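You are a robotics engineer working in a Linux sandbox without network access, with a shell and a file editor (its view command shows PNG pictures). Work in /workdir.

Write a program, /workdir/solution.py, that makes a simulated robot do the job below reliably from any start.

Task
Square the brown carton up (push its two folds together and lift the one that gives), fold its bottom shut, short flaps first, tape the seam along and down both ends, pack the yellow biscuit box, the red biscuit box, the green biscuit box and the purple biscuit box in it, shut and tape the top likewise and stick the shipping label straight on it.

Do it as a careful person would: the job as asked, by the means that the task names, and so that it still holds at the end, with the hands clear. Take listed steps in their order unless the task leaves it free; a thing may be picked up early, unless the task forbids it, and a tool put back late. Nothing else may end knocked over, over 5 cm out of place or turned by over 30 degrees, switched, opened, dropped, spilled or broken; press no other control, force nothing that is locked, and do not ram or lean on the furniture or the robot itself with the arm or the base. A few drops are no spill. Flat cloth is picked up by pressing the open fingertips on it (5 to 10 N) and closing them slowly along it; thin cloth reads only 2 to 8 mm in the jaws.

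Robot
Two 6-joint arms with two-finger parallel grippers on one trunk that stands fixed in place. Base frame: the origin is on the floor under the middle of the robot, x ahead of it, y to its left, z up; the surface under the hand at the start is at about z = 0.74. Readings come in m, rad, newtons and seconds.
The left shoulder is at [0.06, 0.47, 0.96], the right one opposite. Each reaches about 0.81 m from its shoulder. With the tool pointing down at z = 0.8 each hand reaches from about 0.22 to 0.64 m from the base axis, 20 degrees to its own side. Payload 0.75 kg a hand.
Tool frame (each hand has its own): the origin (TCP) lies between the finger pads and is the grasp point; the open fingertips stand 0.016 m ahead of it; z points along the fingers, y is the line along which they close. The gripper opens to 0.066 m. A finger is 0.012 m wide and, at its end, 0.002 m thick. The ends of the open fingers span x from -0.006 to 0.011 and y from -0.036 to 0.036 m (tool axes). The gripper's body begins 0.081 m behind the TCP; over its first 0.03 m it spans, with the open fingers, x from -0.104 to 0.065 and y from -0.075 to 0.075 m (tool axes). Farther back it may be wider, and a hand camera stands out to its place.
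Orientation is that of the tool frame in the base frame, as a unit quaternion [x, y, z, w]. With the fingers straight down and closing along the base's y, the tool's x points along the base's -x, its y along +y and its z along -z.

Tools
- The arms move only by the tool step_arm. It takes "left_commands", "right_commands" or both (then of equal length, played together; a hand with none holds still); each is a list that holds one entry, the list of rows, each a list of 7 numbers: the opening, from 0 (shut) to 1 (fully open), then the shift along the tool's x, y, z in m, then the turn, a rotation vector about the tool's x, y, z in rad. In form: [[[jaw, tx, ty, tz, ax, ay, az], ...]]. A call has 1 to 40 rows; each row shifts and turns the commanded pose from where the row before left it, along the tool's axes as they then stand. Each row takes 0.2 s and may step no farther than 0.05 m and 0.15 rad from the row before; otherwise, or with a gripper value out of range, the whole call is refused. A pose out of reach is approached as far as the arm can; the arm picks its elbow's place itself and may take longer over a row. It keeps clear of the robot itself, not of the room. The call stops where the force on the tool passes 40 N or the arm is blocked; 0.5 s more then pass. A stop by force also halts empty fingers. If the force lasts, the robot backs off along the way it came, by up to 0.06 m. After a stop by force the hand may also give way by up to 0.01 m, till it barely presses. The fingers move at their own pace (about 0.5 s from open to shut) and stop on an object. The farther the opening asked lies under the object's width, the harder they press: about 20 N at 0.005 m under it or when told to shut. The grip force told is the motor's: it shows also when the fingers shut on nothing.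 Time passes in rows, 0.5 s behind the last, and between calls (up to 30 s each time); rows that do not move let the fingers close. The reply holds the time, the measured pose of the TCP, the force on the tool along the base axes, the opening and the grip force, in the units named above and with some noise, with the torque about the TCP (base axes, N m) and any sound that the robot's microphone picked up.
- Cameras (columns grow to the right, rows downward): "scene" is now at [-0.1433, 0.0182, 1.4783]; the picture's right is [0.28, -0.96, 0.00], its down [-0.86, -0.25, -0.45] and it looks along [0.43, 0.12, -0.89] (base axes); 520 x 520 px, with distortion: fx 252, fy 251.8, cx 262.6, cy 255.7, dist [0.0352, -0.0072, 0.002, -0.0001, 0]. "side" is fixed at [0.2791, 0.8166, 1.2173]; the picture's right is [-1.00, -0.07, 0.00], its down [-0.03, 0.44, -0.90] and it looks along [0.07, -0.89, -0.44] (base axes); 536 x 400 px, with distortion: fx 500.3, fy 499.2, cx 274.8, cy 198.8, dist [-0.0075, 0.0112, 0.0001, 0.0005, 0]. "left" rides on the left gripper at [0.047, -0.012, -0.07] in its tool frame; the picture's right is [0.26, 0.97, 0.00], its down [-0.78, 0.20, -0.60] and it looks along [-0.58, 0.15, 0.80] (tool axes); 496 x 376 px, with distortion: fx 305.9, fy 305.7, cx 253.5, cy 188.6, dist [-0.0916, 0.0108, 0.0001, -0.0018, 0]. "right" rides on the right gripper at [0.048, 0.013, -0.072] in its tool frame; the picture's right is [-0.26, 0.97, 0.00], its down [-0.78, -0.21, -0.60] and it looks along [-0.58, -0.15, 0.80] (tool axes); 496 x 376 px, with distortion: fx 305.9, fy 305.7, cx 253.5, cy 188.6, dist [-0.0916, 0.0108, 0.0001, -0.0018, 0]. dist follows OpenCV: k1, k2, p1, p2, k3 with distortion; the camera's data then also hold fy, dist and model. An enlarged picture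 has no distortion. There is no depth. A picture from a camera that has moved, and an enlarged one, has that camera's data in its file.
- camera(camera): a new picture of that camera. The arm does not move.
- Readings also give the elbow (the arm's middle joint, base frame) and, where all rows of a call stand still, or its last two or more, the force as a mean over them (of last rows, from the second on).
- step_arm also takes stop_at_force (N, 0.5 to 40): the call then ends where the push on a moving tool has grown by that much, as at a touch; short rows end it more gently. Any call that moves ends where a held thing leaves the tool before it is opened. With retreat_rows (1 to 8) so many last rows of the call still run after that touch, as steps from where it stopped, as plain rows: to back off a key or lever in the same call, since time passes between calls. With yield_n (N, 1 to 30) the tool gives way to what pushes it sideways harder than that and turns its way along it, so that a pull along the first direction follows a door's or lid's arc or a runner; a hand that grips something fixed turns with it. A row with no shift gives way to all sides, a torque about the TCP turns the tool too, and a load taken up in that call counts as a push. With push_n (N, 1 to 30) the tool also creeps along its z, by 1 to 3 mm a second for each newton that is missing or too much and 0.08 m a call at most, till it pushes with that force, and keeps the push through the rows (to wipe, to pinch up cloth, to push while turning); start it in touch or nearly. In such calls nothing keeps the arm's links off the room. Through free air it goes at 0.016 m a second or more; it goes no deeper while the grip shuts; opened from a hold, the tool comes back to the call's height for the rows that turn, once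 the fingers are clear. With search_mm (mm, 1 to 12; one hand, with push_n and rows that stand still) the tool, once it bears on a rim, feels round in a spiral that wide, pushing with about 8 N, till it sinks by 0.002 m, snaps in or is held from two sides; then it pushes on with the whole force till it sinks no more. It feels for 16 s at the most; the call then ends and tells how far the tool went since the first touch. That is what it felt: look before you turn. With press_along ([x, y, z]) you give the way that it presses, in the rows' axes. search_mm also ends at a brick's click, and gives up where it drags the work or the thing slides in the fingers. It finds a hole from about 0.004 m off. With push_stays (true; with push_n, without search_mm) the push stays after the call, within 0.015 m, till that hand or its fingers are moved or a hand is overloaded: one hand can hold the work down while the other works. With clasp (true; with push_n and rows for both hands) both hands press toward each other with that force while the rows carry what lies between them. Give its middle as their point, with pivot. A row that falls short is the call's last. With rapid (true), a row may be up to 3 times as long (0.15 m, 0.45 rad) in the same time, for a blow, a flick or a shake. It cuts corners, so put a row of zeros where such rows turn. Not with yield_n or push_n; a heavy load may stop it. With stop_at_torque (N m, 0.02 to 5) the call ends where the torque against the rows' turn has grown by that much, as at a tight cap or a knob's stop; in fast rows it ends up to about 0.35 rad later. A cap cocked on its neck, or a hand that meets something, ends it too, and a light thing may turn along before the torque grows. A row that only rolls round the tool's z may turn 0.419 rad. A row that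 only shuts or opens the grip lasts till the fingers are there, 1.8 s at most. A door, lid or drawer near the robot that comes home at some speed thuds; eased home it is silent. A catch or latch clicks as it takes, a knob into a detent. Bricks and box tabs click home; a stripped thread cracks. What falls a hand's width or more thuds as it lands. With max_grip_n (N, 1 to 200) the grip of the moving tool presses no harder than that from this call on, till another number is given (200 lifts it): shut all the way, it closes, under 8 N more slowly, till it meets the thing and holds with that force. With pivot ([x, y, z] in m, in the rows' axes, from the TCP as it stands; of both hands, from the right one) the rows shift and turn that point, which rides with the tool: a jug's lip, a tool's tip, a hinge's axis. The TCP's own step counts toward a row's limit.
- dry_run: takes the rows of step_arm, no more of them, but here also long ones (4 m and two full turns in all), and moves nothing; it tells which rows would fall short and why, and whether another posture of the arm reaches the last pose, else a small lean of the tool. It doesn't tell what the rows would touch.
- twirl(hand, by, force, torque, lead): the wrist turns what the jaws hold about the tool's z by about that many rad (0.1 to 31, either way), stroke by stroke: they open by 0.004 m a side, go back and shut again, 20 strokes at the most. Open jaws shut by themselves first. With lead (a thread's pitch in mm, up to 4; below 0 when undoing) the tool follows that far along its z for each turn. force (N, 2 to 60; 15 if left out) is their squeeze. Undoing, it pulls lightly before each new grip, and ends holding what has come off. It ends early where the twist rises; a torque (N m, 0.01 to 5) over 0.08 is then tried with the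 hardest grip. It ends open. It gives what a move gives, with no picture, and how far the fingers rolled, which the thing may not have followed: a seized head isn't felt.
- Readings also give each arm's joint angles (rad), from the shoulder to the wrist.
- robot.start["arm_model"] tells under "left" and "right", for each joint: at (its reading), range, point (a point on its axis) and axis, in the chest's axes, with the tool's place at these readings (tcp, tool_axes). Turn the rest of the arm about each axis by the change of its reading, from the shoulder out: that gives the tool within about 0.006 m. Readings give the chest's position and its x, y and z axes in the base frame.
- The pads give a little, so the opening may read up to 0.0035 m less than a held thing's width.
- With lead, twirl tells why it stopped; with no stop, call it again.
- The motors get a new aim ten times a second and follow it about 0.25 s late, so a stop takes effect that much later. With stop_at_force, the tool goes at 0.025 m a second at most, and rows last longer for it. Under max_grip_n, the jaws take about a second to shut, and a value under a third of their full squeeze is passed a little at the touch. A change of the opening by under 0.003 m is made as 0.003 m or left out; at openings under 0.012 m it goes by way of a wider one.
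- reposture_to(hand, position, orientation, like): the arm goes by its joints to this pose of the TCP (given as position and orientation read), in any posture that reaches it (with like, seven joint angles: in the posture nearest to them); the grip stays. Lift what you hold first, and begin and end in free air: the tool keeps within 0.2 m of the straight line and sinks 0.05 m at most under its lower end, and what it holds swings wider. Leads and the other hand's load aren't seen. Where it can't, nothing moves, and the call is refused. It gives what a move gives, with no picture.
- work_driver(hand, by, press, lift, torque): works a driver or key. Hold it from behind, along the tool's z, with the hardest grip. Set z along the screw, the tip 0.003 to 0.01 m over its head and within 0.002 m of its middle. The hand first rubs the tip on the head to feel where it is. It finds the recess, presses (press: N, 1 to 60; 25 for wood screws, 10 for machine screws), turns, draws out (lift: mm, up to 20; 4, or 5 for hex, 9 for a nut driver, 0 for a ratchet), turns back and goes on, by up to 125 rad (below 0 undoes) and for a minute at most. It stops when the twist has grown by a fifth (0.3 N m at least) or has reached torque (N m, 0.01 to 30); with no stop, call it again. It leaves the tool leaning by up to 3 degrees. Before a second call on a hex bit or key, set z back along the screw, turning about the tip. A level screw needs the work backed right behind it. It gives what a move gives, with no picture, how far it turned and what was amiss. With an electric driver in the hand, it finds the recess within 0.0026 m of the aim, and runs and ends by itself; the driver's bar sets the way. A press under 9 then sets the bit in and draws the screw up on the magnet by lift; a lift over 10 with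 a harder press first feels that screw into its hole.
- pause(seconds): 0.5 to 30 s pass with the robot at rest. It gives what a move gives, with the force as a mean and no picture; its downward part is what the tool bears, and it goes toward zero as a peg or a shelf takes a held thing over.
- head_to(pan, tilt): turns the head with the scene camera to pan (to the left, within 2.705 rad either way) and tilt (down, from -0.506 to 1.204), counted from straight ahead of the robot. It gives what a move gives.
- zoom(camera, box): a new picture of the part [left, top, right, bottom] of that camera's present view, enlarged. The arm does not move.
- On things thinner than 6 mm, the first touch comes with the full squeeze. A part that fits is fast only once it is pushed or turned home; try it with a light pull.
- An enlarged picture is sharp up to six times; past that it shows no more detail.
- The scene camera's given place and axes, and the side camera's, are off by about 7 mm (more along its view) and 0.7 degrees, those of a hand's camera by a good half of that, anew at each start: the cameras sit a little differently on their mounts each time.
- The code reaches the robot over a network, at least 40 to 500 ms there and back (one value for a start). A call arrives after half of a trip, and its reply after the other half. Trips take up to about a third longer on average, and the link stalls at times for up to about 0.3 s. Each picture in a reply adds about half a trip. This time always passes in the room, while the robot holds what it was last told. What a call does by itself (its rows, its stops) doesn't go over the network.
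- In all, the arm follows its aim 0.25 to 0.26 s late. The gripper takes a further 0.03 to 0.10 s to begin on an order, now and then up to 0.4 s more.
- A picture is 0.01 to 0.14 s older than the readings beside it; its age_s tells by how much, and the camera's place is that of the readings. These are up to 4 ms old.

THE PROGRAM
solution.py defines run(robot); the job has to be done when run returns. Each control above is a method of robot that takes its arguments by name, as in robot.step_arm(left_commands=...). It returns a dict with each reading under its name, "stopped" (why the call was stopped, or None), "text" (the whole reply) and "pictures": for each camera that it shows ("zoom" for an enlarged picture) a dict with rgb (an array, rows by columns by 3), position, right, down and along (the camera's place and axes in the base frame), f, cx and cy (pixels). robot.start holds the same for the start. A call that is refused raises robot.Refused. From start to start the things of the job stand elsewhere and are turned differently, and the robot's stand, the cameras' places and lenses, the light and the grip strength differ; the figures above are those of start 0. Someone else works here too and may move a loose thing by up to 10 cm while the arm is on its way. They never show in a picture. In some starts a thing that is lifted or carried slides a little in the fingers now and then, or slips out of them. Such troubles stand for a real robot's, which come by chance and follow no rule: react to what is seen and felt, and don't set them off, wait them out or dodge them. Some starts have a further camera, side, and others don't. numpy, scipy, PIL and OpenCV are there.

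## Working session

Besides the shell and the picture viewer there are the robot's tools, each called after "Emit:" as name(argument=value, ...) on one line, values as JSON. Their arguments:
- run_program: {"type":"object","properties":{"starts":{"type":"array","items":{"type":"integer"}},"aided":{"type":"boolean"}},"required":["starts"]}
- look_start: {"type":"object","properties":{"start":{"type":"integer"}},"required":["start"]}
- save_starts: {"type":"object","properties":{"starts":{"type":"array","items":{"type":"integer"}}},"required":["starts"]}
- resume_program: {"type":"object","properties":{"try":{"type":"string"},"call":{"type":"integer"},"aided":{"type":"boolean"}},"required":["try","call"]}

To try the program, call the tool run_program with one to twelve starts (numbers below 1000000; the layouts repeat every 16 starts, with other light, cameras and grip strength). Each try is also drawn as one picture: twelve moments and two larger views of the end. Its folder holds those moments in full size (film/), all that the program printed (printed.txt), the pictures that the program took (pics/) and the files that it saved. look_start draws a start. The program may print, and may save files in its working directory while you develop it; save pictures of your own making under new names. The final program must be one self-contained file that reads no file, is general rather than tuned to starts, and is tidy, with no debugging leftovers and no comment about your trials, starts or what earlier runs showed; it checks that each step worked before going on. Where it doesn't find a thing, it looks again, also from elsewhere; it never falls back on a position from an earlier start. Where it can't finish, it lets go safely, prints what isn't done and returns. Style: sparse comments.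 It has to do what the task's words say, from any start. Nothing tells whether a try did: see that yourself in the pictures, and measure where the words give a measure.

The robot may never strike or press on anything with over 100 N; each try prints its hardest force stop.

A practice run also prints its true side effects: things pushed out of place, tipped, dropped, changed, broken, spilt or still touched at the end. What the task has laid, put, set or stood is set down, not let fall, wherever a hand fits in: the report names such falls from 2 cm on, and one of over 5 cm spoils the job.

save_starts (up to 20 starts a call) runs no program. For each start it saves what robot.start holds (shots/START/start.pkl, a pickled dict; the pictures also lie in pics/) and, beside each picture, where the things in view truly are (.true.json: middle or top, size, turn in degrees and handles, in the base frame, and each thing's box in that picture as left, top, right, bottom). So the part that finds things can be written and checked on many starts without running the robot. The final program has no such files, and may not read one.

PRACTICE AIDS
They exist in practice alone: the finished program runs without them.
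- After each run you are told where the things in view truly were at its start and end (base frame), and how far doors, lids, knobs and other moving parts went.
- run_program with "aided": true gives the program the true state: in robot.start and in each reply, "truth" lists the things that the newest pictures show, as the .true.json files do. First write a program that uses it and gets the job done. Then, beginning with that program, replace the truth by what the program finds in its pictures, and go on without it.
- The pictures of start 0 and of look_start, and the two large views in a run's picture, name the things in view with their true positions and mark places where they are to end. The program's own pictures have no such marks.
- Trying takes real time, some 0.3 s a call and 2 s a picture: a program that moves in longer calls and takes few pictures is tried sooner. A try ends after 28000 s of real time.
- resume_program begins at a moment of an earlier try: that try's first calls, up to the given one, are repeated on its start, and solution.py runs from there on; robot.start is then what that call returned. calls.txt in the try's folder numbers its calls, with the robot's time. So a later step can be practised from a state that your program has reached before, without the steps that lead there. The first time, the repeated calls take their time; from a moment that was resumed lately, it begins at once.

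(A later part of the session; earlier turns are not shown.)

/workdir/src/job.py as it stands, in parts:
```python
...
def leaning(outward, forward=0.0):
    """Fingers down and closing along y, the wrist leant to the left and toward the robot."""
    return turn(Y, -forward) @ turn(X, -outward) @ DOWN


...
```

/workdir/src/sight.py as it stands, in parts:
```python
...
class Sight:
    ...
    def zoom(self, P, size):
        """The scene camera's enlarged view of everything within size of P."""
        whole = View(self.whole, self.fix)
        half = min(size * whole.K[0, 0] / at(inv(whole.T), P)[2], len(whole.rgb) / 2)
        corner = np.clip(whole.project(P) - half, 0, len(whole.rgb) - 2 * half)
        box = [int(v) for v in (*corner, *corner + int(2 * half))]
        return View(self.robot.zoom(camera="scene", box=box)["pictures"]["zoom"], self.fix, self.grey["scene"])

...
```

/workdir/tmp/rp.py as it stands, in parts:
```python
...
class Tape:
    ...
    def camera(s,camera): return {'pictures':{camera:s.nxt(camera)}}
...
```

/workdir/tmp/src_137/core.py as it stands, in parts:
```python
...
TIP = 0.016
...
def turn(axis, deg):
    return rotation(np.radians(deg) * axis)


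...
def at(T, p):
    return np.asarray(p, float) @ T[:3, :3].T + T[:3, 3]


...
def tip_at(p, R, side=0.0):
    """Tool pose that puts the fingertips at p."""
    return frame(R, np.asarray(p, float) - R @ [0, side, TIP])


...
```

Emit:
run_program(starts=[109,111,118], aided=true)

```text
start 109: the program ran to its end; ended at 1060 s after 481 calls; force stops 0; side effects: none; picture: runs/139_start109/film.png
truly, at the start (base frame, m): brown carton middle [0.386, -0.029, 0.742], turned -95.0 degrees; yellow biscuit box middle [0.396, 0.13, 0.756], turned -12.0 degrees; brown carton inside top [0.347, -0.025, 0.811], turned -95.0 degrees; red biscuit box middle [0.569, -0.09, 0.756], turned -87.0 degrees; green biscuit box middle [0.568, -0.182, 0.756], turned -11.0 degrees; purple biscuit box middle [0.569, -0.263, 0.756], turned -7.0 degrees; shipping label middle [0.521, 0.156, 0.815], turned -126.0 degrees; brown carton back top flap middle [0.455, -0.17, 0.75], turned to 0.0 degrees (shut 90.0, open 0.0); brown carton right top flap middle [0.449, -0.202, 0.744], turned to -0.0 degrees (shut 90.0, open 0.0); brown carton back wall middle [0.375, -0.163, 0.75], turned to 178.0 degrees (shut 90.0, open 0.0); brown carton right wall middle [0.373, -0.196, 0.744], turned to 2.0 degrees (shut 90.0, open 0.0); red tape gun middle [0.433, -0.377, 0.769], turned 0.0 degrees; brown carton right bottom flap middle [0.297, -0.19, 0.744], turned to -0.0 degrees (shut 90.0, open 0.0); brown carton left bottom flap middle [0.313, 0.01, 0.748], turned to 0.0 degrees (shut 90.0, open 0.0); brown carton back bottom flap middle [0.296, -0.157, 0.75], turned to 0.0 degrees (shut 90.0, open 0.0); brown carton left wall middle [0.389, 0.004, 0.748], turned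 to 2.0 degrees (shut 90.0, open 0.0)
truly, at the end (base frame, m): brown carton middle [0.346, -0.027, 0.787], turned -90.0 degrees; yellow biscuit box middle [0.419, 0.166, 0.756], turned 179.0 degrees; brown carton inside top [0.277, -0.027, 0.748], turned -90.0 degrees; red biscuit box middle [0.569, -0.09, 0.756], turned -87.0 degrees; green biscuit box middle [0.568, -0.182, 0.756], turned -11.0 degrees; purple biscuit box middle [0.569, -0.263, 0.756], turned -7.0 degrees; shipping label middle [0.521, 0.156, 0.815], turned -126.0 degrees; tiffin handle middle [0.37, 0.545, 0.769], turned -90.0 degrees; black thumb nut middle [0.3, 0.513, 0.749], turned -90.0 degrees; cashew cookie middle [0.333, 0.403, 0.759], turned -90.0 degrees; baked pineapple tart middle [0.391, 0.403, 0.759], turned 51.0 degrees; baked pineapple tart middle [0.333, 0.345, 0.759], turned 4.0 degrees; chocolate tart middle [0.391, 0.345, 0.759], turned -43.0 degrees; chocolate tart middle [0.449, 0.403, 0.759], turned 4.0 degrees; red tape gun middle [0.432, -0.376, 0.769], turned -6.0 degrees; chocolate tart middle [0.333, 0.287, 0.759], turned -90.0 degrees
truly, parts that move: brown carton back top flap turns from 90 (shut) to 0 (open) degrees: 0 at the start, 0 to 1.4 on the way, 1.3 at the end; brown carton right top flap turns from 90 (shut) to 0 (open) degrees: -0 at the start, -0 to 1 on the way, 0.4 at the end; brown carton back wall turns from 90 (shut) to 0 (open) degrees: 178 at the start, 45 to 178 on the way, 91.1 at the end; brown carton right wall turns from 90 (shut) to 0 (open) degrees: 2 at the start, 2 to 135 on the way, 88.9 at the end; brown carton right bottom flap turns from 90 (shut) to 0 (open) degrees: -0 at the start, -0.7 to 141.6 on the way, 90 at the end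; brown carton left bottom flap turns from 90 (shut) to 0 (open) degrees: 0 at the start, 0 to 142.8 on the way, 90 at the end; brown carton back bottom flap turns from 90 (shut) to 0 (open) degrees: 0 at the start, 0 to 90.4 on the way, 89.7 at the end; brown carton left wall turns from 90 (shut) to 0 (open) degrees: 2 at the start, 2 to 135 on the way, 88.9 at the end

start 111: the program ran to its end; ended at 1195 s after 584 calls; force stops 0; side effects: none; picture: runs/139_start111/film.png
truly, at the start (base frame, m): brown carton middle [0.287, 0.097, 0.742], turned -64.0 degrees; yellow biscuit box middle [0.284, 0.282, 0.756], turned -77.0 degrees; brown carton inside top [0.251, 0.08, 0.811], turned -64.0 degrees; red biscuit box middle [0.523, 0.06, 0.756], turned 114.0 degrees; green biscuit box middle [0.538, -0.086, 0.756], turned 123.0 degrees; purple biscuit box middle [0.477, 0.183, 0.756], turned 13.0 degrees; shipping label middle [0.493, 0.319, 0.815], turned -92.0 degrees; cashew cookie middle [0.399, 0.437, 0.759], turned 51.0 degrees; cashew cookie middle [0.341, 0.437, 0.759], turned 4.0 degrees; baked pineapple tart middle [0.457, 0.437, 0.759], turned -43.0 degrees; chocolate tart middle [0.399, 0.495, 0.759], turned 51.0 degrees; chocolate tart middle [0.341, 0.495, 0.759], turned -43.0 degrees; cashew cookie middle [0.457, 0.495, 0.759], turned -43.0 degrees; chocolate tart middle [0.283, 0.437, 0.759], turned -90.0 degrees; label feeder middle [0.531, 0.318, 0.777], turned -92.0 degrees; tart board middle [0.37, 0.495, 0.744], turned -90.0 degrees
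truly, at the end (base frame, m): brown carton middle [0.348, -0.025, 0.787], turned -91.0 degrees; yellow biscuit box middle [0.237, 0.353, 0.756], turned 30.0 degrees; brown carton inside top [0.279, -0.025, 0.748], turned -91.0 degrees; red biscuit box middle [0.523, 0.06, 0.756], turned 114.0 degrees; green biscuit box middle [0.538, -0.086, 0.756], turned 123.0 degrees; purple biscuit box middle [0.508, 0.18, 0.756], turned 0.0 degrees; shipping label middle [0.493, 0.319, 0.815], turned -92.0 degrees; baked pineapple tart middle [0.283, 0.495, 0.759], turned 4.0 degrees; cashew cookie middle [0.283, 0.553, 0.759], turned -90.0 degrees; chocolate tart middle [0.283, 0.437, 0.759], turned -90.0 degrees; chocolate tart middle [0.341, 0.495, 0.759], turned -43.0 degrees; baked pineapple tart middle [0.341, 0.553, 0.759], turned 51.0 degrees; cashew cookie middle [0.341, 0.437, 0.759], turned 4.0 degrees; chocolate tart middle [0.399, 0.495, 0.759], turned 51.0 degrees; tart board middle [0.37, 0.495, 0.744], turned -90.0 degrees; chocolate tart middle [0.399, 0.553, 0.759], turned 4.0 degrees
truly, parts that move: brown carton left top flap turns from 90 (shut) to 0 (open) degrees: 0 at the start, -0.6 to 1.5 on the way, 0.8 at the end; brown carton front top flap turns from 90 (shut) to 0 (open) degrees: 0 at the start, -1.3 to 1.3 on the way, -1.2 at the end; brown carton left wall turns from 90 (shut) to 0 (open) degrees: 2 at the start, 2 to 135 on the way, 89.8 at the end; brown carton back top flap turns from 90 (shut) to 0 (open) degrees: 0 at the start, -0.2 to 1.4 on the way, 1.3 at the end; brown carton left bottom flap turns from 90 (shut) to 0 (open) degrees: 0 at the start, -0.2 to 141.9 on the way, 89.9 at the end; brown carton front bottom flap turns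 from 90 (shut) to 0 (open) degrees: 0 at the start, -1 to 90.5 on the way, 90.3 at the end; brown carton back wall turns from 90 (shut) to 0 (open) degrees: 178 at the start, 45 to 178 on the way, 90.2 at the end; brown carton back bottom flap turns from 90 (shut) to 0 (open) degrees: 0 at the start, 0 to 90.5 on the way, 89.6 at the end
While squaring the carton: the carton did not open.

start 118: the program ran to its end; ended at 944 s after 467 calls; force stops 0; side effects: none; picture: runs/139_start118/film.png
truly, at the start (base frame, m): brown carton middle [0.367, -0.024, 0.742], turned -114.0 degrees; yellow biscuit box middle [0.523, 0.175, 0.756], turned 85.0 degrees; brown carton inside top [0.331, -0.008, 0.811], turned -114.0 degrees; red biscuit box middle [0.538, 0.074, 0.756], turned -81.0 degrees; green biscuit box middle [0.541, -0.069, 0.756], turned -31.0 degrees; purple biscuit box middle [0.534, -0.194, 0.756], turned -35.0 degrees; shipping label middle [0.345, 0.192, 0.815], turned -82.0 degrees; brown carton back wall middle [0.313, -0.147, 0.75], turned to 178.0 degrees (shut 90.0, open 0.0); brown carton back top flap middle [0.386, -0.179, 0.75], turned to 0.0 degrees (shut 90.0, open 0.0); brown carton back bottom flap middle [0.239, -0.115, 0.75], turned to 0.0 degrees (shut 90.0, open 0.0); brown carton right bottom flap middle [0.23, -0.146, 0.744], turned to -0.0 degrees (shut 90.0, open 0.0); label feeder middle [0.382, 0.197, 0.777], turned -82.0 degrees; brown carton front top flap middle [0.44, -0.056, 0.742], turned to 0.0 degrees (shut 90.0, open 0.0); brown carton left wall middle [0.38, 0.006, 0.748], turned to 2.0 degrees (shut 90.0, open 0.0); brown carton front bottom flap middle [0.294, 0.009, 0.742], turned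 to 0.0 degrees (shut 90.0, open 0.0); brown carton left top flap middle [0.45, -0.024, 0.748], turned to 0.0 degrees (shut 90.0, open 0.0)
truly, at the end (base frame, m): brown carton middle [0.361, -0.014, 0.787], turned -91.0 degrees; yellow biscuit box middle [0.523, 0.175, 0.756], turned 85.0 degrees; brown carton inside top [0.292, -0.013, 0.748], turned -91.0 degrees; red biscuit box middle [0.538, 0.074, 0.756], turned -81.0 degrees; green biscuit box middle [0.541, -0.069, 0.756], turned -31.0 degrees; purple biscuit box middle [0.534, -0.194, 0.756], turned -35.0 degrees; shipping label middle [0.345, 0.192, 0.815], turned -82.0 degrees; cashew cookie middle [0.283, 0.453, 0.759], turned -90.0 degrees; tiffin handle middle [0.32, 0.595, 0.769], turned -90.0 degrees; baked pineapple tart middle [0.341, 0.453, 0.759], turned 51.0 degrees; black thumb nut middle [0.25, 0.563, 0.749], turned -90.0 degrees; baked pineapple tart middle [0.283, 0.395, 0.759], turned 4.0 degrees; chocolate tart middle [0.341, 0.395, 0.759], turned -43.0 degrees; chocolate tart middle [0.399, 0.453, 0.759], turned 4.0 degrees; chocolate tart middle [0.283, 0.337, 0.759], turned -90.0 degrees; chocolate tart middle [0.399, 0.395, 0.759], turned 51.0 degrees
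truly, parts that move: brown carton back wall turns from 90 (shut) to 0 (open) degrees: 178 at the start, 45 to 178 on the way, 91.9 at the end; brown carton back top flap turns from 90 (shut) to 0 (open) degrees: 0 at the start, -0.5 to 1.6 on the way, -0.5 at the end; brown carton back bottom flap turns from 90 (shut) to 0 (open) degrees: 0 at the start, -0.6 to 90.4 on the way, 89.7 at the end; brown carton right bottom flap turns from 90 (shut) to 0 (open) degrees: -0 at the start, -0 to 142.1 on the way, 89.9 at the end; brown carton front top flap turns from 90 (shut) to 0 (open) degrees: 0 at the start, -0.2 to 1.7 on the way, -0.1 at the end; brown carton left wall turns from 90 (shut) to 0 (open) degrees: 2 at the start, 2 to 135 on the way, 88.1 at the end; brown carton front bottom flap turns from 90 (shut) to 0 (open) degrees: 0 at the start, -1.1 to 90.4 on the way, 90.3 at the end; brown carton left top flap turns from 90 (shut) to 0 (open) degrees: 0 at the start, 0 to 1.3 on the way, -0 at the end
```

```bash
cd /workdir; sed -n '/## step 1/,/## step 2/p' runs/139_start118/log.txt | cut -c1-130 | head -70; grep -v " L \|ahead" runs/139_start111/log.txt | sed -n '1,/## step 2/p' | cut -c1-130 | tail -32; sed -n '/## step 5/,$p' runs/139_start111/log.txt | cut -c1-130; sed -n '215,262p' runs/137_start118/calls.txt | awk '{printf "%s %s %s| ", $1,$2,substr($4,1,4)}'
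```

```text
## step 1 squaring the carton try 0 call 111 t=150 real=137
  119 see carton [0.367 -0.0236 -23.6 2.7] 0.81 ?
  rated drag 0.98 [(0.367 -0.024 -24) (0.320 -0.020 0) 0 0.015]
  short [-8.42 -6.14] [-2.55 -2.94] 1.74 6.08
  short [-1.52 -1.69] [-1.17 1.54] 1.74 6.08
  short [-1.19 -0.753] [-0.51 2.44] 1.74 6.08
  142 see carton [0.322 -0.0186 -1.21 2.63] 0.83 ?
  short [-2.81 -2.3] [0.946 -1.39] 1.57 5.94
  short [-0.474 -2.12] [0.872 -1.2] 1.57 5.94
  short [-0.846 -1.02] [0.657 -0.588] 1.57 5.94
  170 see carton [0.321 -0.0192 -0.623 2.73] 0.82 ?
  rated square 0.28 [(0.321 -0.019 -1) 2 0.09 -0.03 30]
square [(0.321 -0.019 -1) 2 0.09 -0.03 30] cp 177
  184 L 11.5 z9.2 [-1 0 -1] [-3  3  5] R -10.7 z5.3 [2 -1 1] [2 1 4]
  185 L 11.4 z7.8 [-1 1 -1] [-3  4  5] R -11.1 z3.7 [2 -1 1] [2 1 4]
  186 L 11.8 z6.4 [-1 0 -1] [-3  3  4] R -11.3 z2.4 [2 -1 1] [1 0 3]
  187 L 11.6 z5.3 [-1 0 -2] [-3  3  4] R -11.3 z0.8 [2 -1 1] [2 0 6]
  188 L 10.9 z5.2 [-1 1 -3] [-6  5  7] R -11.1 z0.7 [2 -1 -0] [ 0 -2 11]
  189 L 10.7 z5.0 [-1 1 -4] [-7 11 14] R -11.3 z0.6 [2 -1 -2] [-1 -5 18]
  190 L 10.5 z5.0 [-1 2 -4] [-7 10 14] R -11.3 z0.5 [2 -1 -3] [-6 -7 23]
  felt [4.99 0.484]
  191 L 13.3 z5.3 [-1 -1 -0] [-6  8 12] R -10.9 z7.2 [3 -1 1] [ 0 -1  5]
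  192 L 13.1 z5.3 [-1 -1 -0] [-6  8 12] R -6.8 z8.1 [2 -1 0] [-5 -5  2]
  193 L 13.0 z5.3 [-1 -1 -0] [-6  8 11] R -4.0 z7.9 [1 -1 1] [-5 -4  2]
  194 L 12.8 z5.3 [-2 -1 -0] [-6  8 11] R -1.1 z8.7 [0 -1 1] [-5 -4  3]
  195 L 12.6 z5.1 [-2 -1 -0] [-6  7 10] R 4.2 z7.7 [0 -0 2] [-5 -5  2]
  196 L 12.4 z5.1 [-2 -0 -0] [-4  6 11] R 10.3 z8.4 [2 -0 2] [-4 -5  3]
  197 L 12.1 z5.1 [-2 -0 -0] [-5 12  9] R 12.4 z9.2 [2 -0 1] [ -6 -11   3]
  198 L 11.7 z5.1 [-2 0 -0] [-4 10  6] R 13.2 z17.8 [0 -0 0] [ 0 -9 -6]
  ahead 6 0.472
  199 L 12.2 z5.1 [-4 -0 -0] [-4 26  6] R 14.8 z22.8 [-1 -2 -1] [ -2 -22  -5]
  ahead 7.5 1.12
  200 L 11.7 z5.1 [-4 0 -0] [-4 20  4] R 16.4 z35.3 [-1 -1 -1] [  0 -18  -5]
  ahead 13 0.831
  ahead 20 0.621
  ahead 30 1.5
  ahead 45 11.8
  ahead 60 9.5
  ahead 75 8.77
  ahead 90 9.53
  ahead 105 4.83
  ahead 120 2.36
  ahead 137 -21
  218 see carton [0.33 -0.143 7.69 90.6] 0.76 ?
## step 2 standing it bottom up try 0 call 218 t=372 real=262
  110 see board [0.65 0.158 -9.52] 0.46 
## step 1 squaring the carton try 0 call 111 t=149 real=133
  aside purple left (0.510 0.180 0)
  125 see near purple [0.000331 0.000201 0.0504] 0.89 
  aside yellow left (0.240 0.320 0)
  142 see near yellow [0.000817 0.000796 -0.018] 0.96 
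  154 see carton [0.287 0.0972 25.3 3.19] 0.85 ?
  short [7.63 3.69] [-3.76 3.54] 2.98 6.72
  short [-0.191 1.78] [-2.96 1.71] 2.98 6.72
  short [-1.84 1.18] [-2.71 1.21] 2.98 6.72
  177 see carton [0.335 0.108 1.17 2.82] 0.82 ?
  rated square 0.76 [(0.335 0.108 1) 2 0.12 -0.025 0]
square [(0.335 0.108 1) 2 0.12 -0.025 0] cp 183
  felt [2.12 1.48]
!! TROUBLE 220 the carton did not open ['square_up', 'open_up', 'square', 'square']
## step 1 squaring the carton try 1 call 230 t=426 real=300
  aside yellow left (0.240 0.350 30)
  246 see near yellow [0.00102 0.000653 -0.228] 0.96 
  256 see yellow [0.235 0.355 30.1 0] 0.54 err [-2 2] 0
  258 see yellow [0.235 0.355 30.2 0] 0.55 err [-2 2] 0
  258 see yellow [0.235 0.355 30 0] 0.55 err [-2 2] -0
  259 see yellow [0.235 0.356 28.8 0] 0.56 err [-2 3] -1
  260 see carton [0.332 0.0987 4.6 2.95] 0.82 ?
  short [1.91 4.35] [-6.33 6.87] 2.95 6.52
  short [-0.785 -0.833] [-6.21 2.89] 2.95 6.52
  short [-0.951 -0.959] [-6.16 2.7] 2.95 6.52
  282 see carton [0.332 0.111 0.615 2.86] 0.82 ?
  rated square 0.99 [(0.332 0.111 1) 2 0.12 -0.025 0]
square [(0.332 0.111 1) 2 0.12 -0.025 0] cp 289
  felt [1.83 1.34]
  332 see carton [0.328 -0.0191 2.33 82.9] 0.72 ?
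## step 2 standing it bottom up try 0 call 332 t=614 real=431
## step 5 tipping it over try 0 call 521 t=1061 real=709
  528 see carton [0.319 -0.031 27.8 90.3 89.9 90 89.9 90] 0.74 ?
  543 see carton [0.329 0.0877 1.87 90.6 89.8 90 90 90] 0.71 ?
  559 see carton [0.34 0.0883 4.44 89.9] 0.80 ?
## step 6 standing it top up try 0 call 559 t=1148 real=757
  567 see carton [0.34 0.0882 4.29 89.9] 0.80 ?
  584 see carton [0.281 -0.025 -0.594 89.7 0.0874 -0.517 -0.165 0.882] 0.81 ?
## step 7 opening it wide try 0 call 584 t=1194 real=785
!! CRASH SystemError('stop') [('carry_out', 2519), ('job_note', 2637)]
215 365.6 step| 216 365.9 zoom| 217 368.0 step| 218 369.1 step| 219 370.3 step| 220 371.4 step| 221 372.6 step| 222 373.8 step| 223 374.9 step| 224 376.0 step| 225 377.7 step| 226 378.9 step| 227 380.1 step| 228 381.2 step| 229 382.5 step| 230 383.9 step| 231 385.0 step| 232 385.9 step| 233 387.6 step| 234 388.7 step| 235 389.8 step| 236 391.2 step| 237 392.5 step| 238 393.9 step| 239 395.2 step| 240 396.8 step| 241 398.1 step| 242 399.8 step| 243 401.3 step| 244 408.0 paus| 245 409.9 step| 246 411.5 step| 247 412.8 step| 248 414.8 step| 249 416.1 step| 250 417.6 step| 251 419.0 step| 252 420.5 step| 253 422.0 step| 254 423.7 step| 255 425.3 step| 256 431.2 step| 257 434.3 step| 258 434.5 zoom| 259 434.9 zoom| 260 435.4 zoom| 261 435.8 zoom| 262 436.2 zoom| 
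```

```bash
cd /workdir && cat > solution.py <<'EOF'
import numpy as np
def run(robot):
    r = robot.start
    print(r["text"][:900])
    robot.zoom(camera="scene", box=[190, 150, 310, 270])
    robot.camera(camera="left")
EOF
```

```text
(no output)
```

Emit:
resume_program(try="137_start118", call=248, aided=true)

```text
start 118: the program ran to its end; ended at 416 s after 2 calls; force stops 1, the hardest at 50 N; side effects: parcel back is still touched; parcel left is still touched; picture: runs/140_start118/film.png
truly, at the start (base frame, m): brown carton middle [0.367, -0.024, 0.742], turned -114.0 degrees; yellow biscuit box middle [0.523, 0.175, 0.756], turned 85.0 degrees; brown carton inside top [0.331, -0.008, 0.811], turned -114.0 degrees; red biscuit box middle [0.538, 0.074, 0.756], turned -81.0 degrees; green biscuit box middle [0.541, -0.069, 0.756], turned -31.0 degrees; purple biscuit box middle [0.534, -0.194, 0.756], turned -35.0 degrees; shipping label middle [0.345, 0.192, 0.815], turned -82.0 degrees; brown carton back wall middle [0.313, -0.147, 0.75], turned to 178.0 degrees (shut 90.0, open 0.0); brown carton back top flap middle [0.386, -0.179, 0.75], turned to 0.0 degrees (shut 90.0, open 0.0); brown carton back bottom flap middle [0.239, -0.115, 0.75], turned to 0.0 degrees (shut 90.0, open 0.0); brown carton right bottom flap middle [0.23, -0.146, 0.744], turned to -0.0 degrees (shut 90.0, open 0.0); label feeder middle [0.382, 0.197, 0.777], turned -82.0 degrees; brown carton front top flap middle [0.44, -0.056, 0.742], turned to 0.0 degrees (shut 90.0, open 0.0); brown carton left wall middle [0.38, 0.006, 0.748], turned to 2.0 degrees (shut 90.0, open 0.0); brown carton front bottom flap middle [0.294, 0.009,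 0.742], turned to 0.0 degrees (shut 90.0, open 0.0); brown carton left top flap middle [0.45, -0.024, 0.748], turned to 0.0 degrees (shut 90.0, open 0.0)
truly, at the end (base frame, m): yellow biscuit box middle [0.523, 0.175, 0.756], turned 85.0 degrees; brown carton inside top [0.276, -0.153, 0.811], turned -83.0 degrees; red biscuit box middle [0.538, 0.074, 0.756], turned -81.0 degrees; green biscuit box middle [0.541, -0.069, 0.756], turned -31.0 degrees; purple biscuit box middle [0.534, -0.194, 0.756], turned -35.0 degrees; shipping label middle [0.345, 0.192, 0.815], turned -82.0 degrees; brown carton left wall middle [0.302, -0.031, 0.809], turned to 104.0 degrees (shut 90.0, open 0.0); brown carton left bottom flap middle [0.226, -0.039, 0.809], turned to -0.5 degrees (shut 90.0, open 0.0); brown carton back wall middle [0.312, -0.115, 0.877], turned to 76.0 degrees (shut 90.0, open 0.0); brown carton left top flap middle [0.378, -0.022, 0.809], turned to 0.0 degrees (shut 90.0, open 0.0); brown carton right wall middle [0.325, -0.233, 0.81], turned to 104.0 degrees (shut 90.0, open 0.0); brown carton back top flap middle [0.391, -0.106, 0.877], turned to 0.0 degrees (shut 90.0, open 0.0); brown carton back bottom flap middle [0.232, -0.124, 0.876], turned to 1.4 degrees (shut 90.0, open 0.0); brown carton right top flap middle [0.401, -0.224, 0.81], turned to -0.0 degrees (shut 90.0, open 0.0); brown carton right bottom flap middle [0.25, -0.242, 0.81], turned to -0.0 degrees (shut 90.0, open 0.0); brown carton front bottom flap middle [0.236, -0.157, 0.743], turned to 1.3 degrees (shut 90.0, open 0.0)
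truly, parts that move: brown carton back wall turns from 90 (shut) to 0 (open) degrees: 178 at the start, 45 to 178 on the way, 76 at the end; brown carton back top flap turns from 90 (shut) to 0 (open) degrees: 0 at the start, 0 to 0 on the way, 0 at the end; brown carton back bottom flap turns from 90 (shut) to 0 (open) degrees: 0 at the start, 0 to 1.4 on the way, 1.4 at the end; brown carton right bottom flap turns from 90 (shut) to 0 (open) degrees: -0 at the start, -0 to -0 on the way, -0 at the end; brown carton front top flap turns from 90 (shut) to 0 (open) degrees: 0 at the start, 0 to 1.4 on the way, 1.2 at the end; brown carton left wall turns from 90 (shut) to 0 (open) degrees: 2 at the start, 2 to 135 on the way, 104 at the end; brown carton front bottom flap turns from 90 (shut) to 0 (open) degrees: 0 at the start, 0 to 1.3 on the way, 1.3 at the end; brown carton left top flap turns from 90 (shut) to 0 (open) degrees: 0 at the start, 0 to 0 on the way, 0 at the end
time_s: 414.8
left_position: [0.2863, -0.0165, 0.807]
left_orientation: [0.283, 0.83, -0.331, 0.348]
left_ft_force: [-1.4, 2.6, 3.1]
left_torque: [0.21, 0.05, 0.03]
left_opening: 0.0
left_grip_force: 25.7
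left_joint angles: [1.157, 0.599, 0.0, 2.019, 0.126, -0.48, 0.358]
left_elbow: [0.148, 0.2701, 1.1739]
right_position: [0.3205, -0.1894, 0.9026]
right_orientation: [0.001, 0.991, 0.132, -0.011]
right_ft_force: [1.4, 1.4, 1.0]
right_torque: [-0.11, 0.14, -0.05]
right_opening: 0.066
right_grip_force: 0.4
right_joint angles: [0.712, 0.113, 0.0, 2.004, 0.278, 0.885, 0.55]
right_elbow: [0.1309, -0.409, 1.251]
left joints allow a turn about the tool's z of: [2.094, -2.618]
right joints allow a turn about the tool's z of: [2.443, -3.491]
chest position: [0.0002, 0.0001, 0.9599]
chest axes: [[1.0, 0.0, 0.0], [0.0, 1.0, 0.0], [0.0, 0.0, 1.0]]
head pan, tilt: [0.0, 1.0]
stops so far: 1, the harde
```

```bash
cd /workdir && cat > tmp/y7.py <<'EOF'
exec(open('tmp/t.py').read())
corners=np.array([[x,y,TIP] for x in (-0.006,0.006,0.011) for y in (-0.002,0.002)])
for fwd in (0,15,21,27,30):
    roll=min(1.5*fwd,30); out=[]
    for lean,r in ((34,0),(42,0),(43,roll/2),(43,roll),(37,roll),(34,0)):
        T=tip_at([0,0,0],leaning(lean,fwd)@turn(Z,r),-0.0015); P=at(T,corners)*1000
        out.append('z%.1f/%.1f y%.1f'%(P[:4,2].min(),P[:,2].min(),P[:4,1].min()))
    print(fwd,out)
EOF
python3 tmp/y7.py; grep -n "def hand_points" -B12 -A16 src/room.py; grep -h "felt \[\|^square\|rated square" runs/1[0-3]*_start*/log.txt | grep -v "rated" | awk '/^square/{f=$(NF-2)} /felt/{print f,$2}' | sort | awk '{k=$1; sub(/\[/,"",$2); s[k]=s[k]" "$2} END{for(k in s) print k, s[k]}' | cut -c1-200
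```

```text
0 ['z-2.0/-2.0 y-0.4', 'z-2.3/-2.3 y-0.4', 'z-2.4/-2.4 y-0.4', 'z-2.4/-2.4 y-0.4', 'z-2.1/-2.1 y-0.4', 'z-2.0/-2.0 y-0.4']
15 ['z-3.4/-4.7 y-0.4', 'z-3.8/-5.1 y-0.4', 'z-4.4/-6.3 y-1.2', 'z-4.7/-7.2 y-2.0', 'z-4.3/-6.6 y-2.2', 'z-3.4/-4.7 y-0.4']
21 ['z-4.0/-5.8 y-0.4', 'z-4.3/-6.1 y-0.4', 'z-4.9/-7.4 y-1.5', 'z-5.1/-8.2 y-2.5', 'z-4.6/-7.6 y-2.7', 'z-4.0/-5.8 y-0.4']
27 ['z-4.5/-6.7 y-0.4', 'z-4.8/-7.1 y-0.4', 'z-5.2/-8.2 y-1.5', 'z-5.2/-8.7 y-2.5', 'z-4.8/-8.1 y-2.7', 'z-4.5/-6.7 y-0.4']
30 ['z-4.7/-7.2 y-0.4', 'z-5.0/-7.5 y-0.4', 'z-5.4/-8.5 y-1.5', 'z-5.3/-8.9 y-2.5', 'z-4.9/-8.3 y-2.7', 'z-4.7/-7.2 y-0.4']
11-    """Cross-section of the +y finger, shut, at s behind its tip."""
12-    t = min(s, 0.065)
13-    return [(x, y, TIP - s) for x in (-0.003 - 0.34 * t, 0.01 + 0.29 * t) for y in (0.087 * t, 0.0015 + 0.36 * t)]
14-
15-
16-FINGER = np.array([p for s in np.arange(0, 0.091, 0.009) for p in finger_corners(s)])
17-BODY = np.vstack([grid(*b) for b in (((-0.018, -0.075, -0.101), (0.018, 0.075, -0.076)),
18-                                     ((0.035, -0.027, -0.097), (0.063, 0.027, -0.072)),
19-                                     ((-0.112, -0.025, -0.134), (-0.03, 0.025, -0.091)),
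20-                                     ((-0.035, -0.03, -0.23), (0.035, 0.03, -0.101)))])
21-
22-
23:def hand_points(T, jaw):
24-    side = FINGER + [0, 0.033 * jaw, 0]
25-    return at(T, np.vstack([BODY, side, side * [1, -1, 1]]))
26-
27-
28-class Block:
29-    """A cuboid or drum: its middle as a frame, its size and its colour."""
30-
31-    def __init__(self, T, size, colour=None, drum=False):
32-        self.T, self.half, self.colour, self.drum = T, np.array(size) / 2, colour, drum
33-
34-    @cached_property
35-    def bounds(self):
36-        reach = np.abs(self.T[:3, :3]) @ self.half
37-        return (self.T[:3, 3] - reach).tolist(), (self.T[:3, 3] + reach).tolist()
38-
39-    def meets(self, lo, hi):
15]  2.91 4.8
21]  4.85 5.03 5.03
[6.98  
[2.79  
[1.2  
[4.58  
[1.16  
[5.58  
30]  4.99 5.41 5.48 5.6 6.82
[2.16  
[5.78  
[4.31  
27]  6.14 6.27 6.38 6.55 6.65 7.42
[2.3  
[6.47  
[2.38  
0]  0.404 1 1.83 2.12 2.46 2.78 2.96 3.01 3.55 5.66
[5.4  
[4.44  
[2.93  
[6.59  
[5.5  
[1.02  
```

```bash
cd /workdir && ./F && cp solution.py tmp/final_141.py && rm -rf tmp/src_141 && cp -r src tmp/src_141; awk 'length>140' solution.py | wc -l
```

```text
2485 lines 
1
```

Emit:
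run_program(starts=[120,121,122,123,124,125,126,127,128,129,130,131])

```text
start 120: the program ran to its end; ended at 1530 s after 794 calls; force stops 0; side effects: none; picture: runs/141_start120/film.png
truly, at the start (base frame, m): brown carton middle [0.3, 0.022, 0.742], turned -78.0 degrees; yellow biscuit box middle [0.351, 0.206, 0.756], turned 88.0 degrees; brown carton inside top [0.261, 0.013, 0.811], turned -78.0 degrees; red biscuit box middle [0.521, 0.059, 0.756], turned 8.0 degrees; green biscuit box middle [0.512, -0.09, 0.756], turned 178.0 degrees; purple biscuit box middle [0.556, -0.197, 0.756], turned -39.0 degrees; shipping label middle [0.478, 0.17, 0.815], turned -79.0 degrees; brown carton back wall middle [0.328, -0.111, 0.75], turned to 178.0 degrees (shut 90.0, open 0.0); brown carton back top flap middle [0.406, -0.094, 0.75], turned to 0.0 degrees (shut 90.0, open 0.0); brown carton back bottom flap middle [0.249, -0.127, 0.75], turned to 0.0 degrees (shut 90.0, open 0.0); red tape gun middle [0.449, -0.336, 0.769], turned -2.0 degrees; brown carton left top flap middle [0.368, 0.069, 0.748], turned to 0.0 degrees (shut 90.0, open 0.0); brown carton left wall middle [0.293, 0.053, 0.748], turned to 2.0 degrees (shut 90.0, open 0.0); brown carton front top flap middle [0.378, 0.038, 0.742], turned to 0.0 degrees (shut 90.0, open 0.0); brown carton left bottom flap middle [0.219, 0.038, 0.748], turned to 0.0 degrees (shut 90.0, open 0.0); label feeder middle [0.515, 0.178, 0.777], turned -79.0 degrees
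truly, at the end (base frame, m): brown carton middle [0.432, 0.003, 0.787], turned -61.0 degrees; yellow biscuit box middle [0.354, 0.039, 0.764], turned 22.0 degrees; brown carton inside top [0.371, -0.031, 0.748], turned -61.0 degrees; red biscuit box middle [0.381, -0.015, 0.762], turned 19.0 degrees; green biscuit box middle [0.418, -0.075, 0.764], turned -155.0 degrees; purple biscuit box middle [0.391, -0.03, 0.794], turned -152.0 degrees; shipping label middle [0.344, -0.047, 0.835], turned -150.0 degrees; cashew cookie middle [0.283, 0.453, 0.759], turned -90.0 degrees; tiffin handle middle [0.32, 0.595, 0.769], turned -90.0 degrees; baked pineapple tart middle [0.341, 0.453, 0.759], turned 51.0 degrees; black thumb nut middle [0.25, 0.563, 0.749], turned -90.0 degrees; baked pineapple tart middle [0.283, 0.395, 0.759], turned 4.0 degrees; chocolate tart middle [0.341, 0.395, 0.759], turned -43.0 degrees; chocolate tart middle [0.399, 0.453, 0.759], turned 4.0 degrees; chocolate tart middle [0.283, 0.337, 0.759], turned -90.0 degrees; chocolate tart middle [0.399, 0.395, 0.759], turned 51.0 degrees
truly, parts that move: brown carton back wall turns from 90 (shut) to 0 (open) degrees: 178 at the start, 45 to 178 on the way, 90 at the end; brown carton back top flap turns from 90 (shut) to 0 (open) degrees: 0 at the start, -1.2 to 90.4 on the way, 90.3 at the end; brown carton back bottom flap turns from 90 (shut) to 0 (open) degrees: 0 at the start, -1.5 to 90.4 on the way, 90 at the end; brown carton left top flap turns from 90 (shut) to 0 (open) degrees: 0 at the start, 0 to 134.6 on the way, 90 at the end; brown carton left wall turns from 90 (shut) to 0 (open) degrees: 2 at the start, 2 to 135 on the way, 90 at the end; brown carton front top flap turns from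 90 (shut) to 0 (open) degrees: 0 at the start, -74 to 90.4 on the way, 90.1 at the end; brown carton left bottom flap turns from 90 (shut) to 0 (open) degrees: 0 at the start, -1 to 142.3 on the way, 89.7 at the end; brown carton front bottom flap turns from 90 (shut) to 0 (open) degrees: 0 at the start, -1.3 to 90.4 on the way, 90 at the end
While packing the boxes: the yellow box has been moved.
Done.

start 121: the program ran to its end; ended at 1558 s after 777 calls; force stops 0; side effects: none; picture: runs/141_start121/film.png
truly, at the start (base frame, m): brown carton middle [0.333, -0.03, 0.742], turned -92.0 degrees; yellow biscuit box middle [0.448, 0.117, 0.756], turned -18.0 degrees; brown carton inside top [0.294, -0.028, 0.811], turned -92.0 degrees; red biscuit box middle [0.585, 0.002, 0.756], turned 97.0 degrees; green biscuit box middle [0.578, -0.109, 0.756], turned 19.0 degrees; purple biscuit box middle [0.591, -0.203, 0.756], turned -3.0 degrees; shipping label middle [0.541, 0.221, 0.815], turned -87.0 degrees; brown carton back top flap middle [0.408, -0.168, 0.75], turned to 0.0 degrees (shut 90.0, open 0.0); brown carton back wall middle [0.328, -0.165, 0.75], turned to 178.0 degrees (shut 90.0, open 0.0); brown carton right top flap middle [0.403, -0.2, 0.744], turned to -0.0 degrees (shut 90.0, open 0.0); brown carton right wall middle [0.327, -0.198, 0.744], turned to 2.0 degrees (shut 90.0, open 0.0); red tape gun middle [0.446, -0.322, 0.769], turned 4.0 degrees; brown carton back bottom flap middle [0.248, -0.162, 0.75], turned to 0.0 degrees (shut 90.0, open 0.0); brown carton right bottom flap middle [0.251, -0.194, 0.744], turned to -0.0 degrees (shut 90.0, open 0.0); brown carton left wall middle [0.334, 0.003, 0.748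], turned to 2.0 degrees (shut 90.0, open 0.0); brown carton left bottom flap middle [0.258, 0.006, 0.748], turned to 0.0 degrees (shut 90.0, open 0.0)
truly, at the end (base frame, m): brown carton middle [0.432, 0.001, 0.787], turned -62.0 degrees; yellow biscuit box middle [0.352, 0.038, 0.764], turned -151.0 degrees; brown carton inside top [0.371, -0.032, 0.748], turned -62.0 degrees; red biscuit box middle [0.38, -0.017, 0.76], turned -152.0 degrees; green biscuit box middle [0.415, -0.074, 0.764], turned 19.0 degrees; purple biscuit box middle [0.385, -0.024, 0.793], turned 26.0 degrees; shipping label middle [0.342, -0.045, 0.835], turned -151.0 degrees; cashew cookie middle [0.333, 0.453, 0.759], turned -90.0 degrees; black thumb nut middle [0.3, 0.563, 0.749], turned -90.0 degrees; tiffin handle middle [0.37, 0.595, 0.769], turned -90.0 degrees; baked pineapple tart middle [0.333, 0.395, 0.759], turned 4.0 degrees; baked pineapple tart middle [0.391, 0.453, 0.759], turned 51.0 degrees; chocolate tart middle [0.391, 0.395, 0.759], turned -43.0 degrees; chocolate tart middle [0.333, 0.337, 0.759], turned -90.0 degrees; chocolate tart middle [0.449, 0.453, 0.759], turned 4.0 degrees; cashew cookie middle [0.391, 0.337, 0.759], turned 4.0 degrees
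truly, parts that move: brown carton back top flap turns from 90 (shut) to 0 (open) degrees: 0 at the start, -0.5 to 90.4 on the way, 90.3 at the end; brown carton back wall turns from 90 (shut) to 0 (open) degrees: 178 at the start, 45 to 178 on the way, 89.8 at the end; brown carton right top flap turns from 90 (shut) to 0 (open) degrees: -0 at the start, -1 to 134.6 on the way, 90 at the end; brown carton right wall turns from 90 (shut) to 0 (open) degrees: 2 at the start, 2 to 135 on the way, 90.2 at the end; brown carton back bottom flap turns from 90 (shut) to 0 (open) degrees: 0 at the start, -0.1 to 90.4 on the way, 90 at the end; brown carton right bottom flap turns from 90 (shut) to 0 (open) degrees: -0 at the start, -0.2 to 141.6 on the way, 89.7 at the end; brown carton left wall turns from 90 (shut) to 0 (open) degrees: 2 at the start, 2 to 135 on the way, 90.2 at the end; brown carton left bottom flap turns from 90 (shut) to 0 (open) degrees: 0 at the start, 0 to 142.3 on the way, 89.7 at the end
Done.

start 122: the program ran to its end; ended at 1555 s after 773 calls; force stops 0; side effects: none; picture: runs/141_start122/film.png
truly, at the start (base frame, m): brown carton middle [0.335, -0.001, 0.742], turned -83.0 degrees; yellow biscuit box middle [0.562, 0.095, 0.756], turned 179.0 degrees; brown carton inside top [0.295, -0.005, 0.811], turned -83.0 degrees; red biscuit box middle [0.645, 0.204, 0.756], turned 90.0 degrees; green biscuit box middle [0.542, -0.033, 0.756], turned 80.0 degrees; purple biscuit box middle [0.574, -0.139, 0.756], turned 3.0 degrees; shipping label middle [0.47, 0.246, 0.815], turned -92.0 degrees; label feeder middle [0.507, 0.245, 0.777], turned -92.0 degrees; brown carton back wall middle [0.35, -0.135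, 0.75], turned to 178.0 degrees (shut 90.0, open 0.0); brown carton back bottom flap middle [0.271, -0.144, 0.75], turned to 0.0 degrees (shut 90.0, open 0.0); brown carton left top flap middle [0.407, 0.04, 0.748], turned to 0.0 degrees (shut 90.0, open 0.0); brown carton back top flap middle [0.43, -0.126, 0.75], turned to 0.0 degrees (shut 90.0, open 0.0); brown carton left wall middle [0.331, 0.032, 0.748], turned to 2.0 degrees (shut 90.0, open 0.0); brown carton front bottom flap middle [0.255, -0.01, 0.742], turned to 0.0 degrees (shut 90.0, open 0.0); brown carton left bottom flap middle [0.255, 0.023, 0.748], turned to 0.0 degrees (shut 90.0, open 0.0); brown carton front top flap middle [0.414, 0.008, 0.742], turned to 0.0 degrees (shut 90.0, open 0.0)
truly, at the end (base frame, m): brown carton middle [0.43, 0.003, 0.787], turned -61.0 degrees; yellow biscuit box middle [0.353, 0.038, 0.764], turned -152.0 degrees; brown carton inside top [0.37, -0.03, 0.748], turned -61.0 degrees; red biscuit box middle [0.381, -0.017, 0.76], turned -156.0 degrees; green biscuit box middle [0.413, -0.074, 0.764], turned 21.0 degrees; purple biscuit box middle [0.387, -0.024, 0.793], turned 27.0 degrees; shipping label middle [0.339, -0.045, 0.835], turned -151.0 degrees; cashew cookie middle [0.333, 0.503, 0.759], turned -90.0 degrees; baked pineapple tart middle [0.333, 0.445, 0.759], turned 4.0 degrees; baked pineapple tart middle [0.391, 0.503, 0.759], turned 51.0 degrees; chocolate tart middle [0.333, 0.387, 0.759], turned -90.0 degrees; chocolate tart middle [0.391, 0.445, 0.759], turned -43.0 degrees; black thumb nut middle [0.3, 0.613, 0.749], turned -90.0 degrees; tiffin handle middle [0.37, 0.645, 0.769], turned -90.0 degrees; cashew cookie middle [0.391, 0.387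, 0.759], turned 4.0 degrees; chocolate tart middle [0.449, 0.503, 0.759], turned 4.0 degrees
truly, parts that move: brown carton back wall turns from 90 (shut) to 0 (open) degrees: 178 at the start, 45 to 178 on the way, 89.4 at the end; brown carton back bottom flap turns from 90 (shut) to 0 (open) degrees: 0 at the start, -0.2 to 90.4 on the way, 90 at the end; brown carton left top flap turns from 90 (shut) to 0 (open) degrees: 0 at the start, -1.4 to 134.6 on the way, 89.8 at the end; brown carton back top flap turns from 90 (shut) to 0 (open) degrees: 0 at the start, -1 to 90.4 on the way, 90.2 at the end; brown carton left wall turns from 90 (shut) to 0 (open) degrees: 2 at the start, 2 to 135 on the way, 90.6 at the end; brown carton front bottom flap turns from 90 (shut) to 0 (open) degrees: 0 at the start, -1.7 to 90.4 on the way, 90 at the end; brown carton left bottom flap turns from 90 (shut) to 0 (open) degrees: 0 at the start, -1 to 141.9 on the way, 89.7 at the end; brown carton front top flap turns from 90 (shut) to 0 (open) degrees: 0 at the start, -73.2 to 90.4 on the way, 89.9 at the end
Done.

start 123: the program ran to its end; ended at 1577 s after 826 calls; force stops 0; side effects: none; picture: runs/141_start123/film.png
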